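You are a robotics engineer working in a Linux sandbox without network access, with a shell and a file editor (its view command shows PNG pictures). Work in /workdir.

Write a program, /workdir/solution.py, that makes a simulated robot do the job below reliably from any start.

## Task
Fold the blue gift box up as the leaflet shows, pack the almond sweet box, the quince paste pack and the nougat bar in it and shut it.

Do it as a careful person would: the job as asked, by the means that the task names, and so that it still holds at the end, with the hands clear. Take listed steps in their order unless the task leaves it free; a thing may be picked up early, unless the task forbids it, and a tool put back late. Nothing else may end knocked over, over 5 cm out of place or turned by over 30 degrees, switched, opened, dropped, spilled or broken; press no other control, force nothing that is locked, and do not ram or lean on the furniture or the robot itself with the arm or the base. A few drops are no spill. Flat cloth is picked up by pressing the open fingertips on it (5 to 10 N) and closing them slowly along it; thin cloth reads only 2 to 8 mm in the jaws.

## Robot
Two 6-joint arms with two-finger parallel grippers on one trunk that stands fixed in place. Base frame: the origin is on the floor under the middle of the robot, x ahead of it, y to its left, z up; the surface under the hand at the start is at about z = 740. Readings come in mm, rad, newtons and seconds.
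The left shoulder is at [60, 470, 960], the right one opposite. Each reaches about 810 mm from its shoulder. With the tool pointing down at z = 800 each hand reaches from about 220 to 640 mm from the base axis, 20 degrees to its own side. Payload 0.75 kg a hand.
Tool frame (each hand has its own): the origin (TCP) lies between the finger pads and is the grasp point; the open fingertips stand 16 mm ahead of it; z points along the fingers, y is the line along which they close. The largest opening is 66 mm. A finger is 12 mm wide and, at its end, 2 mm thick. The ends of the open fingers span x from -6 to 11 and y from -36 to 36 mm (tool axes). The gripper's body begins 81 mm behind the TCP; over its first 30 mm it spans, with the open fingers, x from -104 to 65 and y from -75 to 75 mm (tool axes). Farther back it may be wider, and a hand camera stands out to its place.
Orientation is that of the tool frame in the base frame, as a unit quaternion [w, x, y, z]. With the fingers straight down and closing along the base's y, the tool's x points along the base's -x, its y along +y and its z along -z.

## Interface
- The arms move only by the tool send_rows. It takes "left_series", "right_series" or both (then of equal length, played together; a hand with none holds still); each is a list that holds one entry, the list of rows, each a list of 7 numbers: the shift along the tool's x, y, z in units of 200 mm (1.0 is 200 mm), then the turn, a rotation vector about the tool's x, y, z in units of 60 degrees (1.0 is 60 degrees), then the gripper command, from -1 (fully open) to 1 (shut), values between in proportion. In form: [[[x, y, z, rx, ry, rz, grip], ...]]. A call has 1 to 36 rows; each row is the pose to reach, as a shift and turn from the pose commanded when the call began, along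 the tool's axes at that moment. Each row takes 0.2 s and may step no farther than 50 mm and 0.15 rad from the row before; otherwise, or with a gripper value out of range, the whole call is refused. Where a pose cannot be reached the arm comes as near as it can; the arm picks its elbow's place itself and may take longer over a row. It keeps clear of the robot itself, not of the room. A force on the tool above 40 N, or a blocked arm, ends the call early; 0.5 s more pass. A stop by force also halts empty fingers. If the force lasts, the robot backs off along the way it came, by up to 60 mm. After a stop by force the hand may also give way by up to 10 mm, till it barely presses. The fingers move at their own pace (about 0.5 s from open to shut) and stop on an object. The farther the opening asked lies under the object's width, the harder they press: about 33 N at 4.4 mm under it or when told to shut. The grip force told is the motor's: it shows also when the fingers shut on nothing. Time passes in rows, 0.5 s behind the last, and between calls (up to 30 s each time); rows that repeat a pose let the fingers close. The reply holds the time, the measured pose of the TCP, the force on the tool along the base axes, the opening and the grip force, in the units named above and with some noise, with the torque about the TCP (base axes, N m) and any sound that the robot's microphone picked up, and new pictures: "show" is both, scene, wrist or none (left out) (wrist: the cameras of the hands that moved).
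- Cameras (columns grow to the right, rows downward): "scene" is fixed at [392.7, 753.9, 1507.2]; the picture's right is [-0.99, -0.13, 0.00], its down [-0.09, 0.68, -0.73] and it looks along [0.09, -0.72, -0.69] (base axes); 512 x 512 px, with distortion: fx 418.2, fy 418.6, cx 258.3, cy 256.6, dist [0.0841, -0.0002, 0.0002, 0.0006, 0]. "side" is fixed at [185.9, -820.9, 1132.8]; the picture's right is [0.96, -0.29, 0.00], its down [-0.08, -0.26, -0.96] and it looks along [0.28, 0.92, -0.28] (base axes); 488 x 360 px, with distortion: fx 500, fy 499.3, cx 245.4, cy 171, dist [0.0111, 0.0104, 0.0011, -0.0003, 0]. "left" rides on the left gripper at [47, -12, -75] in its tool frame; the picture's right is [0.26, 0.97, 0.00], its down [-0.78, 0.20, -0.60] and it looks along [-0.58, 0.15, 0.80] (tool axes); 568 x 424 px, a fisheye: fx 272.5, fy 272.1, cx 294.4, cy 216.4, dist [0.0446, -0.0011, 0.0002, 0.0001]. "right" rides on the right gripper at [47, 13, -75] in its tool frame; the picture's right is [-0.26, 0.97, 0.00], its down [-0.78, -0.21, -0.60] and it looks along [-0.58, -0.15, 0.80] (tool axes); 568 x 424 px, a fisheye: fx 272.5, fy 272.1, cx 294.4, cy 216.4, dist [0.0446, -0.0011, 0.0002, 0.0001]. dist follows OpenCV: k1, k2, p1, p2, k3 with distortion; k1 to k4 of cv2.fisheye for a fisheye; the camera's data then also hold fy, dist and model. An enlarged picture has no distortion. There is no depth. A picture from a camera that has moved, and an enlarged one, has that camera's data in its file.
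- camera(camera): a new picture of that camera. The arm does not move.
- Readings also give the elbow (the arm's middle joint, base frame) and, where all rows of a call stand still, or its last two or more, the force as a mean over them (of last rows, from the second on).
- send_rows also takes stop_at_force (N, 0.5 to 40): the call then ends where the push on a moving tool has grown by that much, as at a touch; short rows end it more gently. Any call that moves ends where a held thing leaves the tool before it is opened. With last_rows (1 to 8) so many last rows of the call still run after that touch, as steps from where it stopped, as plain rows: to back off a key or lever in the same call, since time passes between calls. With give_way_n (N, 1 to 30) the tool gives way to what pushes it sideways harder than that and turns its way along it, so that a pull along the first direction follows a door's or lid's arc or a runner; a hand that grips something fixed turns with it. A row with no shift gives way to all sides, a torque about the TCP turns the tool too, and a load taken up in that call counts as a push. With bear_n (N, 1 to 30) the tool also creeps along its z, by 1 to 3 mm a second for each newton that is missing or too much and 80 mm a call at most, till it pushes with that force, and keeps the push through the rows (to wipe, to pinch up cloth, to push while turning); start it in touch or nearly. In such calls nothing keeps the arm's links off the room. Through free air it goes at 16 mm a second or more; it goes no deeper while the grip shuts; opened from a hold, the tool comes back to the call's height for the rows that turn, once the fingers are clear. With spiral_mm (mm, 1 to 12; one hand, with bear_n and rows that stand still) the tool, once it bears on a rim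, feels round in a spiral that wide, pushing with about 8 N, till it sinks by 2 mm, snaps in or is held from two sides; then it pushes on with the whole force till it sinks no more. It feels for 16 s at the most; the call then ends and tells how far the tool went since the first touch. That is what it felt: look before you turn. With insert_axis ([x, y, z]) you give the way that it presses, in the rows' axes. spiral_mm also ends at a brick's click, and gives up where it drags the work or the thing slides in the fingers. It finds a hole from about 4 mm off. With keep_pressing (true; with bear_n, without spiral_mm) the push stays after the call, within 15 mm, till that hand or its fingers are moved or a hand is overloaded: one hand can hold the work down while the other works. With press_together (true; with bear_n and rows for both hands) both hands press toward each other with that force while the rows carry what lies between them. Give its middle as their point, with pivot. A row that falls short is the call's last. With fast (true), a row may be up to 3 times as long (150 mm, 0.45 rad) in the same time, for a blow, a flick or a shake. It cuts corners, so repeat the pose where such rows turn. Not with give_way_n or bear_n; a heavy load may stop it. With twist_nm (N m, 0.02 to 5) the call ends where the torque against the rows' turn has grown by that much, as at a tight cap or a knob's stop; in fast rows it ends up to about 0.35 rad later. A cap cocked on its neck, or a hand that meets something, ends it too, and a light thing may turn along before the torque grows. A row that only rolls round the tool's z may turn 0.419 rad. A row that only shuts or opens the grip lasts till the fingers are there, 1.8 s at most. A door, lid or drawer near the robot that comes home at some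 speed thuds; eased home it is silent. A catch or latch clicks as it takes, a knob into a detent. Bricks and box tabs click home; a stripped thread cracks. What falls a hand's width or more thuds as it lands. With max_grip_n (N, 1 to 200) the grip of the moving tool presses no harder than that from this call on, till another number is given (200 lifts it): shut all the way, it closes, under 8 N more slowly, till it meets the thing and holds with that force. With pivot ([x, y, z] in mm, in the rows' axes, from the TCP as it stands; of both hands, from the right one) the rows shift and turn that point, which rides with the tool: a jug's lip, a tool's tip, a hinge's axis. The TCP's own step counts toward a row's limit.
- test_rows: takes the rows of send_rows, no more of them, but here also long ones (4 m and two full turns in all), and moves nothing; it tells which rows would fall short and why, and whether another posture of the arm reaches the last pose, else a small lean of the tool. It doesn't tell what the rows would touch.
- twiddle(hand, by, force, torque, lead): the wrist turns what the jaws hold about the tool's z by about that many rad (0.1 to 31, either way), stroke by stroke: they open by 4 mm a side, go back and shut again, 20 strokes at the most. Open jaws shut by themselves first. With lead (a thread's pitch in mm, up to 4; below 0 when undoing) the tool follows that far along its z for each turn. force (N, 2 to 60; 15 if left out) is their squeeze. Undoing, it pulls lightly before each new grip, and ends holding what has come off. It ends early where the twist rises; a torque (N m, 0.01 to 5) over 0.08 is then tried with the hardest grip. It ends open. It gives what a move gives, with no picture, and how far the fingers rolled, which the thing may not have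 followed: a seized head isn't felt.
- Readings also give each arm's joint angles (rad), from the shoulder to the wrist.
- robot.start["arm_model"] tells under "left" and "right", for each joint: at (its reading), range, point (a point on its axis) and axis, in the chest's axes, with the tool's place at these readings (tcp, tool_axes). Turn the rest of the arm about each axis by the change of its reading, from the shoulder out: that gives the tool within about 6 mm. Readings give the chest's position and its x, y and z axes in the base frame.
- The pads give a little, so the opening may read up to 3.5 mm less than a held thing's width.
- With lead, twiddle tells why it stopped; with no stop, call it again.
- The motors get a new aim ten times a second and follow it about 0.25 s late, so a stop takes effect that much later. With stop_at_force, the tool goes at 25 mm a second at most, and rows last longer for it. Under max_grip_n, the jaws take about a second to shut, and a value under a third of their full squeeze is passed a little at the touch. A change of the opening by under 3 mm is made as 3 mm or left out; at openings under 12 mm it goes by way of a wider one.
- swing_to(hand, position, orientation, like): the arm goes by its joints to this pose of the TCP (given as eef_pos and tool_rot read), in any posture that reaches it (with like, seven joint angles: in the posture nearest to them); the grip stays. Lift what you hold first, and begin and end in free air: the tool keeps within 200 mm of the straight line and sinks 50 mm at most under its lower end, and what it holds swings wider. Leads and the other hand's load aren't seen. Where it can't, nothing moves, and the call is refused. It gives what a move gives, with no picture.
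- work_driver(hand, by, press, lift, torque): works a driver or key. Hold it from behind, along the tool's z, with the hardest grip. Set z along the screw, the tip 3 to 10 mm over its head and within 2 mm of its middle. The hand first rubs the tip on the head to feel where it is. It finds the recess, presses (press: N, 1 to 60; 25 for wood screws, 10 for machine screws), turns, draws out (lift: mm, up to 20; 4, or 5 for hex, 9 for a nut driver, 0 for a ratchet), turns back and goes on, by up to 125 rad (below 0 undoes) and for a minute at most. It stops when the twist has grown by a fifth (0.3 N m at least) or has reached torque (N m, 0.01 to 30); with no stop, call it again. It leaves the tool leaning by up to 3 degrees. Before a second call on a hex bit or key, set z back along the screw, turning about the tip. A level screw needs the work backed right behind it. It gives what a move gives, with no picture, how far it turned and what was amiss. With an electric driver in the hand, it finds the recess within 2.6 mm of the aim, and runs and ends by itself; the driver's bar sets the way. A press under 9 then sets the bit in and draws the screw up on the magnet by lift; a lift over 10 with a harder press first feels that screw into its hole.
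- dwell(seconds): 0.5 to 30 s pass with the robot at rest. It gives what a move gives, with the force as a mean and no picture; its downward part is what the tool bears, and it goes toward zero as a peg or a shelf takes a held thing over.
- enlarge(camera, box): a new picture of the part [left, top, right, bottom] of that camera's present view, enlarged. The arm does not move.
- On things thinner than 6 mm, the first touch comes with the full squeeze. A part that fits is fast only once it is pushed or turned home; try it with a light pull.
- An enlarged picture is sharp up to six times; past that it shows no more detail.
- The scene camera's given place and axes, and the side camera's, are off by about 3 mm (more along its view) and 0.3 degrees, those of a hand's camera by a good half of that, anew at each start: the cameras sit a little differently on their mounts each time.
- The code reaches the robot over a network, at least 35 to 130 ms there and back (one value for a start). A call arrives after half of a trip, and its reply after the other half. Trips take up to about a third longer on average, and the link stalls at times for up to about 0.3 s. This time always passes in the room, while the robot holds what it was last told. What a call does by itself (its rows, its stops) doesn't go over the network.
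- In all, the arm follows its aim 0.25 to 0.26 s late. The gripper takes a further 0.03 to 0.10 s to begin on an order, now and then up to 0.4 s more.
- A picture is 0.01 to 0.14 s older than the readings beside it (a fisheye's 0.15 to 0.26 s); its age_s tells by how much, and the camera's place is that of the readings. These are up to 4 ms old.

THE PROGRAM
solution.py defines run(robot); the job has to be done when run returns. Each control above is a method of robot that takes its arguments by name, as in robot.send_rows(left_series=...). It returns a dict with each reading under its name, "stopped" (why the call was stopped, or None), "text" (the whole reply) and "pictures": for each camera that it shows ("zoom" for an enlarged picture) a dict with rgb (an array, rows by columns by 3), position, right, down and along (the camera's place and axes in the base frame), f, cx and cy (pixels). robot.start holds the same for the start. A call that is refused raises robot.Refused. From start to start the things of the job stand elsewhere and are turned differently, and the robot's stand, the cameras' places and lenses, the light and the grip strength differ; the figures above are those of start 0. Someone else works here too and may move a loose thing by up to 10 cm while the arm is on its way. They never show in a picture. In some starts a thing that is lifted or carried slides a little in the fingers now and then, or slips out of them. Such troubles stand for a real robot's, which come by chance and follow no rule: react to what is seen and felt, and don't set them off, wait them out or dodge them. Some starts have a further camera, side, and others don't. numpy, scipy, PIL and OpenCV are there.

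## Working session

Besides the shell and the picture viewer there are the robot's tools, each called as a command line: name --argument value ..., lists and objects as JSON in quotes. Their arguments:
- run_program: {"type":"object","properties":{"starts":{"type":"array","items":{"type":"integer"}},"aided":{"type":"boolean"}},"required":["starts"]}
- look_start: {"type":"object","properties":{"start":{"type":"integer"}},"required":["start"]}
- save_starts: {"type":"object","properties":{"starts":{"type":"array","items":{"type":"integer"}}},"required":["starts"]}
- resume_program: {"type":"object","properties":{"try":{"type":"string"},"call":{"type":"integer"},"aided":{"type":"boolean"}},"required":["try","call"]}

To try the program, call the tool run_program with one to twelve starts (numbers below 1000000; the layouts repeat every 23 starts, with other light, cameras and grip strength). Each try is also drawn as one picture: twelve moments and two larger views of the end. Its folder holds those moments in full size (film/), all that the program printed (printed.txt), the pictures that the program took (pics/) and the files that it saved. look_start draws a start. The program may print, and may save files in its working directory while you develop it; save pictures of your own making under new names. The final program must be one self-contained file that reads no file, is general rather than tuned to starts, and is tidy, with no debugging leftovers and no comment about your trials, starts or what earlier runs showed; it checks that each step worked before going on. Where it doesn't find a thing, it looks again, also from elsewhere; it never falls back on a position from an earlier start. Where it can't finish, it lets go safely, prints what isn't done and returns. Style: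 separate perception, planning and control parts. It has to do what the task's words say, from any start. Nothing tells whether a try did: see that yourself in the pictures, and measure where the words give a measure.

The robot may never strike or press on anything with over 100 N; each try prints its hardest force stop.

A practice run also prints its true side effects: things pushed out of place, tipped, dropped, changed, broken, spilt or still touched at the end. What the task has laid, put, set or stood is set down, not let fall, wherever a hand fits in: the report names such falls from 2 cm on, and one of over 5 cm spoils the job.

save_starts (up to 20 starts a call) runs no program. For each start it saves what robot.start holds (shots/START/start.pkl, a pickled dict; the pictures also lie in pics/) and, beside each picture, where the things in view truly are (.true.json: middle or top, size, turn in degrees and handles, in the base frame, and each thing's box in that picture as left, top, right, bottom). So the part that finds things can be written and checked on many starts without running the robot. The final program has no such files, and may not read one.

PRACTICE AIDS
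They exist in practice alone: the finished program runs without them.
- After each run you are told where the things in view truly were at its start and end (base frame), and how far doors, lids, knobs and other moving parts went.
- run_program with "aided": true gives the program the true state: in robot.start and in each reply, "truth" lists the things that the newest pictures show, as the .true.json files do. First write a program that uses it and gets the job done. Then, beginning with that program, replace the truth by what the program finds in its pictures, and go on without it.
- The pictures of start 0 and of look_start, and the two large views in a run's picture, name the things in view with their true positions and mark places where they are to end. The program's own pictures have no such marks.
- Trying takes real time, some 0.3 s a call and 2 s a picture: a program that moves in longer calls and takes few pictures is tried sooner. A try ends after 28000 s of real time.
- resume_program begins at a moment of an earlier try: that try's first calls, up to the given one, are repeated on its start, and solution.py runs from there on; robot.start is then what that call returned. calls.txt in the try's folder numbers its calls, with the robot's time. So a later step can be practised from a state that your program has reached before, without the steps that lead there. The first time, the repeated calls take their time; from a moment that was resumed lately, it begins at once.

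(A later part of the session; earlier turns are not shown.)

resume_program --try "029_start0" --call 73 --aided true

```text
start 0: the program ran to its end; ended at 188 s after 20 calls; force stops 0; side effects: sweet box is still touched; sweet box lid is still touched; picture: runs/030_start0/film.png
truly, at the start (base frame, mm): blue gift box middle [377.0, 130.0, 741.0], turned -90.0 degrees; almond sweet box middle [588.0, -241.0, 761.0], turned -126.0 degrees; blue gift box inside top [381.0, 130.0, 743.0], turned -90.0 degrees; quince paste pack middle [520.0, -186.0, 761.0], turned -135.0 degrees; nougat bar middle [457.0, -137.0, 762.0], turned -125.0 degrees; blue gift box front wall middle [289.0, 129.0, 741.0], turned to 0.0 degrees (shut 90.0, open 0.0); blue gift box left front ear middle [289.0, 239.0, 741.0], turned to -0.0 degrees (shut 90.0, open 0.0); blue gift box left outer wall middle [376.0, 250.0, 741.0], turned to -0.0 degrees (shut 90.0, open 0.0); blue gift box right front ear middle [291.0, 19.0, 741.0], turned to -0.0 degrees (shut 90.0, open 0.0); blue gift box back wall middle [465.0, 131.0, 741.0], turned to -0.0 degrees (shut 90.0, open 0.0); blue gift box right outer wall middle [378.0, 10.0, 741.0], turned to -0.0 degrees (shut 90.0, open 0.0); blue gift box left wall top middle [375.0, 285.0, 741.0], turned to 0.0 degrees (shut 90.0, open 0.0); blue gift box left back ear middle [462.0, 241.0, 741.0], turned to 0.0 degrees (shut 90.0, open 0.0); blue gift box right wall top middle [378.0, -25.0, 741.0], turned to 0.0 degrees (shut 90.0, open 0.0); blue gift box right back ear middle [464.0, 21.0, 741.0], turned to 0.0 degrees (shut 90.0, open 0.0); blue gift box left inner wall middle [375.0, 319.0, 741.0], turned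 to 0.0 degrees (shut 90.0, open 0.0)
truly, at the end (base frame, mm): blue gift box middle [383.0, 160.0, 741.0], turned -4.0 degrees; almond sweet box middle [588.0, -241.0, 761.0], turned -126.0 degrees; blue gift box inside top [383.0, 164.0, 743.0], turned -4.0 degrees; quince paste pack middle [520.0, -186.0, 761.0], turned -135.0 degrees; nougat bar middle [457.0, -137.0, 762.0], turned -125.0 degrees; blue gift box tuck flap middle [393.0, 311.0, 905.0], turned to -0.3 degrees (shut 90.0, open 0.0); blue gift box lid middle [389.0, 255.0, 845.0], turned to -41.6 degrees (shut 90.0, open 0.0); blue gift box front wall middle [377.0, 73.0, 742.0], turned to 0.2 degrees (shut 90.0, open 0.0); blue gift box back wall middle [386.0, 217.0, 773.0], turned to 88.8 degrees (shut 90.0, open 0.0); blue gift box right lid wing middle [489.0, 249.0, 845.0], turned to 0.1 degrees (shut 90.0, open 0.0); blue gift box left lid wing middle [289.0, 262.0, 845.0], turned to 0.0 degrees (shut 90.0, open 0.0); blue gift box left front ear middle [267.0, 81.0, 742.0], turned to 0.2 degrees (shut 90.0, open 0.0); blue gift box right front ear middle [487.0, 67.0, 742.0], turned to 0.0 degrees (shut 90.0, open 0.0); blue gift box left outer wall middle [263.0, 168.0, 742.0], turned to 0.0 degrees (shut 90.0, open 0.0); blue gift box right outer wall middle [502.0, 152.0, 742.0], turned to 0.0 degrees (shut 90.0, open 0.0); blue gift box left back ear middle [277.0, 229.0, 772.0], turned to -10.2 degrees (shut 90.0, open 0.0)
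truly, parts that move: blue gift box front wall turns from 90 (shut) to 0 (open) degrees: 0 at the start, 0 to 0.2 on the way, 0.2 at the end; blue gift box left front ear turns from 90 (shut) to 0 (open) degrees: -0 at the start, -0 to 0.2 on the way, 0.2 at the end; blue gift box left outer wall turns from 90 (shut) to 0 (open) degrees: -0 at the start, -0 to -0 on the way, 0 at the end; blue gift box right front ear turns from 90 (shut) to 0 (open) degrees: -0 at the start, -0 to -0 on the way, 0 at the end; blue gift box back wall turns from 90 (shut) to 0 (open) degrees: -0 at the start, -0.1 to 145.6 on the way, 88.8 at the end; blue gift box right outer wall turns from 90 (shut) to 0 (open) degrees: -0 at the start, -0 to -0 on the way, 0 at the end; blue gift box left wall top turns from 90 (shut) to 0 (open) degrees: 0 at the start, 0 to 0 on the way, -0 at the end; blue gift box left back ear turns from 90 (shut) to 0 (open) degrees: 0 at the start, -20.9 to 0.4 on the way, -10.2 at the end
#74 35/0 l [185.   -3.4  89.3] F [ 1 -6 -9] g3 dB [0 0 0]  back=24 lid=16
#75 55/-20 l [174.8  -3.  104.2] F [ 7 -5 -8] g3 dB [0 0 0]  back=35 lid=9 tuck=-4
#76 60/-38 l [185.5  -3.4  91.1] F [10  7  5] g4 dB [0 0 0]  back=36 lid=-2 tuck=-5
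#77 90/-65 l [142.1  -4.7 106.5] F [ 8 -4 -1] g2 dB [ 0 -1  0]  back=88 lid=-62
#78 135/-100 l [ 89.   -5.1 100.4] F [3 1 1] g2 dB [ 0 -1  0]  back=134 lid=-99
#79 80/-45 l [142.2  -4.2 117.5] F [0 3 1] g2 dB [ 0 -1  0]  back=82 lid=-47
#80 free l [142.3  -4.2 117.5] F [ 0  1 -1] g60 dB [ 0 -1  0]  back=72 lid=-46
#81 later l [142.3  -4.2 117.5] F [ 0  1 -1] g60 dB [ 0 -1  0]  back=72 lid=-46
#83 135/-100 l [87.7 -4.7 99.6] F [3 2 5] g2 dB [ 0 -1  0]  back=132 lid=-97
#85 80/-45 l [141.6  -4.  115.5] F [-3  3  0] g2 dB [ 0 -1  0]  back=78 lid=-42
#86 free l [140.7  -2.4 116.4] F [-1  3  0] g60 dB [ 0 -1  0]  back=73 lid=-47
#87 later l [140.7  -2.4 116.4] F [-1  3  0] g60 dB [ 0 -1  0]  back=73 lid=-47
#89 155/-110 l [70.1 -4.  98.1] F [12 13 16] g2 dB [ 0 -1  0]  back=146 LBE=-21 lid=-102
#90 95/-50 l [116.3  -2.9 128.5] F [-1 -8 -6] g2 dB [ 0 -1  0]  back=93 LBE=-10 lid=-47
#91 free l [116.4  -2.9 128.5] F [ 0 -1  0] g60 dB [ 0 -1  0]  back=83 LBE=-10 lid=-47
#92 later l [116.4  -2.9 128.5] F [ 0 -1  0] g60 dB [ 0 -1  0]  back=83 LBE=-10 lid=-47
```

```bash
cd /workdir; ls; wc -l src/*.py x/lib1.py tools/*.py
```

```text
__pycache__
mk.sh
old
pics
runs
shots
solution.py
src
start0
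tools
view
x
  226 src/arm.py
   60 src/dev.py
  176 src/geo.py
   40 src/job.py
   62 src/plan.py
  189 src/see.py
   47 x/lib1.py
   79 tools/calib0.py
   43 tools/calib1.py
   18 tools/cam.py
   53 tools/dry.py
   12 tools/layouts.py
   53 tools/lib.py
   15 tools/mont.py
   18 tools/replay_cal.py
 1091 total
```

```bash
cd /workdir; cat src/geo.py src/arm.py src/plan.py
```

```text
import numpy as np
import cv2
from scipy.optimize import least_squares
from scipy.spatial.transform import Rotation

# ---------------------------------------------------------------- geometry
TABLE_Z = 740.0
HANDS = ("left", "right")
SIDE = {"left": 1, "right": -1}
EX, EY, EZ = np.eye(3)


def sd(a):
    return np.sin(np.radians(a))


def cd(a):
    return np.cos(np.radians(a))


def unit(v):
    v = np.asarray(v, float)
    return v / np.linalg.norm(v)


def frame(rot=None, pos=None):
    m = np.eye(4)
    if rot is not None:
        m[:3, :3] = rot
    if pos is not None:
        m[:3, 3] = pos
    return m


def inv(m):
    return frame(m[:3, :3].T, -m[:3, :3].T @ m[:3, 3])


def rot_of(vec):
    return cv2.Rodrigues(np.array(vec, float))[0]


def vec_of(rot):
    return Rotation.from_matrix(rot).as_rotvec()


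def turn(axis, degrees, point=(0, 0, 0)):
    """The turn about the line along axis through point."""
    r, p = rot_of(np.radians(degrees) * unit(axis)), np.asarray(point, float)
    return frame(r, p - r @ p)


def apply(m, pts):
    return np.asarray(pts, float) @ m[:3, :3].T + m[:3, 3]


def aim(z, y):
    """Tool axes with the fingers along z, closing as nearly along y as they can."""
    z, y = unit(z), np.asarray(y, float)
    y = unit(y - z * (y @ z))
    return np.column_stack([np.cross(y, z), y, z])


def blend(a, b, s):
    step = rot_of(s * vec_of(a[:3, :3].T @ b[:3, :3]))
    return frame(a[:3, :3] @ step, (1 - s) * a[:3, 3] + s * b[:3, 3])


def on_table(x, y, yaw):
    return frame(rot_of(np.radians(yaw) * EZ), (x, y, TABLE_Z))


def yaw_of(m):
    return np.degrees(np.arctan2(m[1, 0], m[0, 0]))


def wrap(a):
    return (a + 180) % 360 - 180


# ---------------------------------------------------------------- the box
# Box frame: origin on the table under the middle of the floor panel, x towards
# the lid, y to the left. Outlines are those of the flat blank; each starts and
# ends on the panel's crease.
CARD = 3.0


def blank_panels():
    """name -> (parent, point on the crease, its direction, outline)."""
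    def both(half):
        return half + [(x, -y) for x, y in half[::-1]]

    def corner(cx, cy, r, start, stop, n):
        return [(cx + r * cd(a), cy + r * sd(a)) for a in np.linspace(start, stop, n)]

    ear = [(60, 85), (60, 134), (63.6, 138), (101.3, 138), (115.5, 113.3), (117, 85)]
    wing = [(123, 77.5), (125, 87), (130, 97), (138, 106), (150, 118), (168.7, 131.3),
            (203.7, 131.3), (222.7, 77.5)]
    panels = {
        "floor": (None, (0, 0), EX, both([(-56.5, 88), (56.5, 88)])),
        "front": ("floor", (-56.5, 0), EY, both([(-56.5, 85.5), (-119.3, 85.5)]
                                                + corner(-119.3, 0, 10, 90, 18, 3))),
        "back": ("floor", (56.5, 0), -EY, both([(56.5, 85.5), (120, 85.5)])),
        "lid": ("back", (120, 0), -EY, both([(120, 77.5), (230, 77.5)])),
        "tuck": ("lid", (230, 0), -EY, both([(230, 73)] + corner(262.4, 49, 24, 90, 0, 5))),
    }
    for hand, s in SIDE.items():
        def add(name, parent, y, outline):
            panels[f"{hand} {name}"] = (parent, (0, s * y), s * EX, [(u, s * v) for u, v in outline])
        add("front ear", "front", 85, [(-u, v) for u, v in ear])
        add("back ear", "back", 85, ear)
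        add("outer", "floor", 88, [(-57.7, 88), (-57.7, 151.5), (57.7, 151.5), (57.7, 88)])
        add("rim", f"{hand} outer", 151.5, [(-53.6, 151.5), (-53.6, 158), (53.6, 158), (53.6, 151.5)])
        add("inner", f"{hand} rim", 158, [(-53.6, 158), (-50.7, 220), (50.7, 220), (53.6, 158)])
        add("wing", "lid", 77.5, wing)
    return {name: (parent, np.array([*point, CARD / 2]), axis, np.array(outline, float))
            for name, (parent, point, axis, outline) in panels.items()}


PANELS = blank_panels()


def fold(angles):
    """name -> the motion that takes that panel from the flat blank to its folded place."""
    out = {}
    for name, (parent, point, axis, _) in PANELS.items():
        a = angles.get(name, 0.0)
        out[name] = np.eye(4) if parent is None else out[parent] @ turn(axis, a, point) if a else out[parent]
    return out


# ---------------------------------------------------------------- cameras
class Picture:
    """A picture with its lens and the camera's given place."""

    def __init__(self, data):
        self.rgb = np.asarray(data["rgb"])
        self.focal = np.array([data["f"], data.get("fy", data["f"])])
        self.centre = np.array([data["cx"], data["cy"]])
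        self.dist = data.get("dist")
        self.fisheye = data.get("model") == "fisheye"
        u, _, v = np.linalg.svd(np.column_stack([data["right"], data["down"], data["along"]]))
        self.pose = frame(u @ v, data["position"])
        self.size = np.array(self.rgb.shape[1::-1])

    def pixels(self, pts):
        """Pixels of points given in the camera's own frame."""
        x, y, z = np.moveaxis(pts, -1, 0)
        k = self.dist
        if self.fisheye:
            r = np.hypot(x, y)
            t = np.arctan2(r, z)
            s = t * (1 + t ** 2 * (k[0] + t ** 2 * (k[1] + t ** 2 * (k[2] + t ** 2 * k[3])))) / np.maximum(r, 1e-9)
            u, v = x * s, y * s
        else:
            z = np.maximum(z, 1e-3)
            u, v = np.clip(x / z, -3, 3), np.clip(y / z, -3, 3)
            if k is not None:
                r2 = u * u + v * v
                g = 1 + r2 * (k[0] + r2 * (k[1] + r2 * k[4]))
                u, v = (u * g + 2 * k[2] * u * v + k[3] * (r2 + 2 * u * u),
                        v * g + k[2] * (r2 + 2 * v * v) + 2 * k[3] * u * v)
        return np.stack([u, v], -1) * self.focal + self.centre

    def project(self, pts):
        return self.pixels(apply(inv(self.pose), pts))

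    def holds(self, px, margin=3):
        ok = ((px > margin) & (px < self.size - 1 - margin)).all(-1)
        if self.fisheye:
            ok &= np.linalg.norm(px - self.centre, axis=-1) < 1.1 * self.focal[0] - margin
        return ok

    def sample(self, image, px):
        px = px.astype(np.float32)
        return cv2.remap(image, px[..., 0], px[..., 1], cv2.INTER_LINEAR, borderMode=cv2.BORDER_REPLICATE)


# ---------------------------------------------------------------- control
JOINTS = [0, 1, 3, 4, 5, 6]
FULL_GAP = 66.0
TIP = 16.0
TIP_MIDDLE = 2.6
# How far friction keeps each joint from its aim (rad) when it moves up or down.
LAG_UP = np.array([-4.2, -6.7, -9.6, -2.5, 0.0, -5.5]) * 1e-3
LAG_DOWN = np.array([5.3, 17.0, 7.6, 3.5, 4.0, 6.0]) * 1e-3
STIFFNESS = np.array([80, 180, 180, 60, 80, 30]) * 1e3  # of the joints, N mm / rad


class Trouble(Exception):
    """A step that cannot be completed."""


class Chain:
    """The kinematics of one arm."""

    def __init__(self, model, chest):
        self.at = np.array(model["at"])[JOINTS]
        self.range = np.array(model["range"])[JOINTS]
        self.points = np.array(model["point"])[JOINTS] + chest
        self.axes = np.array([unit(model["axis"][j]) for j in JOINTS])
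        u, _, v = np.linalg.svd(np.array(model["tool_axes"]).T)
        self.home = frame(u @ v, np.array(model["tcp"]) + chest)

    def links(self, q):
        """The tool's pose, and each joint's point and axis."""
        rot, pos, points, axes = np.eye(3), np.zeros(3), [], []
        for p, a, d in zip(self.points, self.axes, q - self.at):
            points.append(rot @ p + pos)
            axes.append(rot @ a)
            rot = rot @ rot_of(a * d)
            pos = points[-1] - rot @ p
        return frame(rot, pos) @ self.home, np.array(points), np.array(axes)

    def pose(self, q):
        return self.links(q)[0]

    def solve(self, pose, q):
        """The joint angles near q that give the pose, or come nearest to it."""
        q = np.array(q, float)
        for _ in range(40):
            now, points, axes = self.links(q)
            error = np.r_[pose[:3, 3] - now[:3, 3], 200 * vec_of(pose[:3, :3] @ now[:3, :3].T)]
            if np.abs(error).max() < 0.01:
                break
            jac = np.vstack([np.cross(axes, now[:3, 3] - points).T, 200 * axes.T])
            step = np.linalg.solve(jac.T @ jac + 4 * np.eye(6), jac.T @ error)
            q += step * min(1, 0.4 / np.abs(step).max())
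            q[2] = max(q[2], 0.15)
        return q

    def posture(self, pose):
        """The joint angles for a pose, with the elbow up and the wrist not flipped."""
        q = self.solve(pose, self.at)
        if q[4] < 0:
            q = self.solve(pose, q * [1, 1, 1, 1, -1, 1] + [0, 0, 0, np.pi, 0, np.pi])
        return np.radians(wrap(np.degrees(q)))

    def reaches(self, pose, q):
        return (np.linalg.norm(self.pose(q)[:3, 3] - pose[:3, 3]) < 1
                and (q > self.range[:, 0] + 0.04).all() and (q < self.range[:, 1] - 0.04).all())


def spaced(start, goals, step, angle=0.11, least=1):
    """Poses from start through the goals, at most step (mm) and angle (rad) apart."""
    out = []
    for goal in goals:
        length = np.linalg.norm(goal[:3, 3] - start[:3, 3])
        rotation = np.linalg.norm(vec_of(start[:3, :3].T @ goal[:3, :3]))
        n = max(1, least, int(np.ceil(max(length / step, rotation / angle))))
        out += [blend(start, goal, (i + 1) / n) for i in range(n)]
        start = goal
    return out


class Arm:
    """Moves one hand in true coordinates, allowing for joint offsets and friction."""

    def __init__(self, robot, readings, name):
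        self.robot, self.readings, self.name, self.side = robot, readings, name, SIDE[name]
        self.chain = Chain(robot.start["arm_model"][name], np.array(robot.start["chest position"]))
        self.offset = np.zeros(6)
        self.mount = np.eye(4)
        self.camera = inv(self.read) @ Picture(robot.start["pictures"][name]).pose
        self.asked_gap = FULL_GAP
        self.forget_aim()

    def forget_aim(self):
        self.sent, self.goal, self.push, self.lag = self.read, self.pose, np.zeros(3), np.zeros(6)

    def recalibrate(self, offset, mount):
        self.goal = self.chain.pose(self.chain.solve(self.goal, self.q + self.offset) - self.offset + offset)
        self.offset, self.mount = offset, mount

    @property
    def read(self):
        w, x, y, z = self.readings[self.name + "_tool_rot"]
        return frame(Rotation.from_quat([x, y, z, w]).as_matrix(), self.readings[self.name + "_eef_pos"])

    @property
    def q(self):
        return self.chain.solve(self.read, np.array(self.readings[self.name + "_joint angles"])[JOINTS])

    @property
    def pose(self):
        return self.chain.pose(self.q + self.offset)

    @property
    def gap(self):
        return self.readings[self.name + "_finger_gap"]

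    @property
    def force(self):
        return np.array(self.readings[self.name + "_wrist_force"])

    def send(self, poses, gaps, **options):
        back = inv(self.sent)
        rows = []
        for pose, gap in zip(poses, gaps):
            d = back @ pose
            rows.append([*(d[:3, 3] / 200).tolist(), *(vec_of(d[:3, :3]) / (np.pi / 3)).tolist(),
                         float(1 - 2 * gap / FULL_GAP)])
        self.readings.update(self.robot.send_rows(**{self.name + "_series": [rows]}, **options))
        self.sent = poses[-1]
        return self.readings["stopped"]

    def lead(self, poses, pushes):
        """What to command so that the hand comes to the given poses and pushes so hard there."""
        q, lag, out = self.q, self.lag, []
        for pose, push in zip(poses, pushes):
            new = self.chain.solve(pose, q + self.offset) - self.offset
            _, points, axes = self.chain.links(new)
            down = LAG_DOWN.copy()
            down[1] += 7.5e-5 * (np.linalg.norm((points[4] - points[1])[:2]) - 430)
            bend = np.cross(axes, apply(pose, TIP * EZ) - points) @ push / STIFFNESS
            lag = lag + np.clip(np.abs(new - q) / 0.004, 0, 1) * (np.where(new > q, LAG_UP, down) - lag)
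            q = new
            out.append(self.chain.pose(q + bend - lag))
        return out, lag

    def move(self, goals, step=35, gap=None, push=None, free=True, stay=0, **options):
        """Goes along straight lines through the goals. Returns why it was stopped, or None.

        gap is the opening of the jaws and push the force of the fingertips, each one in all or
        one for each goal; free says that the hand ends in free air, so that its readings tell
        what was last commanded.
        """
        goals = [goals] if isinstance(goals, np.ndarray) else list(goals)
        widths = np.broadcast_to(self.asked_gap if gap is None else gap, len(goals))
        forces = np.broadcast_to(0.0 if push is None else push, (len(goals), 3))
        poses, gaps, pushes = [], [], []
        for goal, width, force in zip(goals, widths, forces):
            start, before = (poses[-1], pushes[-1]) if poses else (self.goal, self.push)
            part = spaced(start, [goal], step, least=int(np.linalg.norm(force - before) / 3))
            poses += part
            gaps += [width] * len(part)
            pushes += list(np.linspace(before, force, len(part) + 1)[1:])
        for series in (poses, gaps, pushes):
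            series += series[-1:] * stay
        while poses:
            count = min(len(poses), 30)
            while True:
                led, lag = self.lead(poses[:count], pushes)
                parts = [spaced(a, [b], 48, 0.145) for a, b in zip([self.sent] + led, led)]
                if sum(map(len, parts)) <= 36:
                    break
                count -= 3
            self.asked_gap = gaps[count - 1]
            stopped = self.send(sum(parts, []), [g for g, part in zip(gaps, parts) for _ in part], **options)
            if stopped:
                self.forget_aim()
                return stopped
            self.goal, self.push, self.lag = poses[count - 1], pushes[count - 1], lag
            if free and push is None:
                self.sent = blend(self.sent, self.chain.pose(self.q - lag), 0.7)
            poses, gaps, pushes = poses[count:], gaps[count:], pushes[count:]
        return None

    def shift(self, by, **options):
        return self.move(frame(pos=by) @ self.goal, **options)

    def settle(self, within=1.5):
        for _ in range(2):
            if np.linalg.norm(self.pose[:3, 3] - self.goal[:3, 3]) > within:
                self.move(self.goal, stay=1)

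    def travel(self, goal, then=(), **options):
        """Goes to a pose in free air: the wrist on a straight line, its joints evenly."""
        first, last = self.q + self.offset, self.chain.posture(goal)
        if not self.chain.reaches(goal, last):
            raise Trouble(f"the {self.name} arm does not reach where it has to go")
        start, way = self.goal, []
        n = 2 + int(np.abs(last - first).max() / 0.25)
        for s in np.arange(1, n + 1) / n:
            pose = self.chain.pose((1 - s) * first + s * last)
            pose[:3, 3] = (1 - s) * start[:3, 3] + s * goal[:3, 3]
            q = self.chain.solve(pose, (1 - s) * first + s * last)
            way.append(self.chain.pose(q))
        return self.move(way + list(then), **options)

    def jaws(self, gap, rows=3, **options):
        self.asked_gap = gap
        return self.send([self.sent] * rows, [gap] * rows, **options)

    def press(self, force, rows=6, **options):
        """Bears straight down with that force, and keeps on doing so."""
        down = (self.pose[:3, :3].T @ -EZ).tolist()
        self.send([self.sent] * rows, [self.asked_gap] * rows, bear_n=force, insert_axis=down,
                  keep_pressing=True, **options)
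        self.forget_aim()

    def look(self):
        """A picture from the hand's camera, with the camera's true pose."""
        self.readings.update(self.robot.dwell(seconds=0.5))
        picture = Picture(self.robot.camera(camera=self.name)["pictures"][self.name])
        picture.hand, picture.q, picture.given = self.name, self.q, picture.pose
        picture.tool, picture.gap = self.pose, self.gap
        picture.pose = self.camera_pose(picture.q, picture.given, self.offset, self.mount)
        return picture

    def camera_pose(self, q, given, offset, mount):
        return self.chain.pose(q + offset) @ inv(self.chain.pose(q)) @ given @ mount


# ---------------------------------------------------------------- planning
# Hand poses are worked out in the box frame for the left hand, and mirrored for the right.
MIRROR = np.diag([1.0, -1.0, 1.0, 1.0])


def for_hand(hand, pose):
    return pose if hand == "left" else MIRROR @ pose @ MIRROR


def tool_at(tip, z, y, across=0.0):
    """The pose with the fingers' ends at tip, or the point that far along the tool's y from them."""
    axes = aim(z, y)
    return frame(axes, np.asarray(tip, float) - axes @ [0, across, TIP])


def touching(spot, z, y):
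    """The pose of shut fingers whose lowest corner is at spot."""
    axes = aim(z, y)
    corner = [TIP_MIDDLE - 6 * np.clip(5 * axes[2, 0], -1, 1), -1.5 * np.clip(5 * axes[2, 1], -1, 1), TIP]
    return frame(axes, np.asarray(spot, float) - axes @ corner)


def leaning(out, back=0.0):
    """The way the fingers point when the hand leans outwards, and towards the lid."""
    return unit([-np.tan(np.radians(back)), -np.tan(np.radians(out)), -1])


def rolled(out, back, roll):
    """Tool axes for a leaning hand; roll 0 closes across the box, its camera on the near side."""
    return aim(leaning(out, back), [-sd(roll), cd(roll), 0])


def viewing(axes, target, distance):
    """The pose with these tool axes from which the camera sees target clear of the fingers."""
    return frame(axes, np.asarray(target, float) - axes @ (distance * unit([-0.36, 0.1, 0.93]) + [47, -12, -75]))


def parked(hand):
    return for_hand(hand, frame(rolled(0, 0, 0), [300, 400, 1040]))


# (lean outwards, lean away from the robot, roll, distance) of the views that calibrate a hand.
SURVEY = {"left": [(0, 0, 0, 300), (35, 0, 0, 210), (30, 20, -50, 220), (0, -25, -90, 210),
                   (0, -20, 20, 220), (40, 0, 90, 230), (10, -10, 110, 200)],
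          "right": [(30, 0, 0, 260), (45, 0, 10, 210), (40, 10, -50, 230), (15, -20, -90, 210),
                    (30, -25, 20, 220), (45, 0, 90, 230), (30, -15, 95, 210)]}


def crease(name, angles, along):
    """A frame on a panel's crease: x the way the unfolded panel lies, z its parent's inner side."""
    parent, point, axis, _ = PANELS[name]
    return fold(angles)[parent] @ frame(np.column_stack([np.cross(EZ, axis), -axis, EZ]), point + along * np.abs(axis))


def lifting(radius, angle, lean, gap=FULL_GAP, flip=1, sideways=0.0):
    """In a crease frame: the outer finger's end under the panel, which stands at that angle."""
    tip = radius * np.array([cd(angle), 0, sd(angle)]) + CARD / 2 * np.array([sd(angle), 0, -cd(angle)])
    z = -np.array([sd(lean), np.tan(np.radians(sideways)), cd(lean)])
    pose = tool_at(tip, z, flip * np.array([cd(lean), 0, -sd(lean)]), flip * gap / 2)
    return pose @ frame(pos=[6 * np.clip(5 * pose[2, 0], -1, 1) - TIP_MIDDLE, 0, 0])
```

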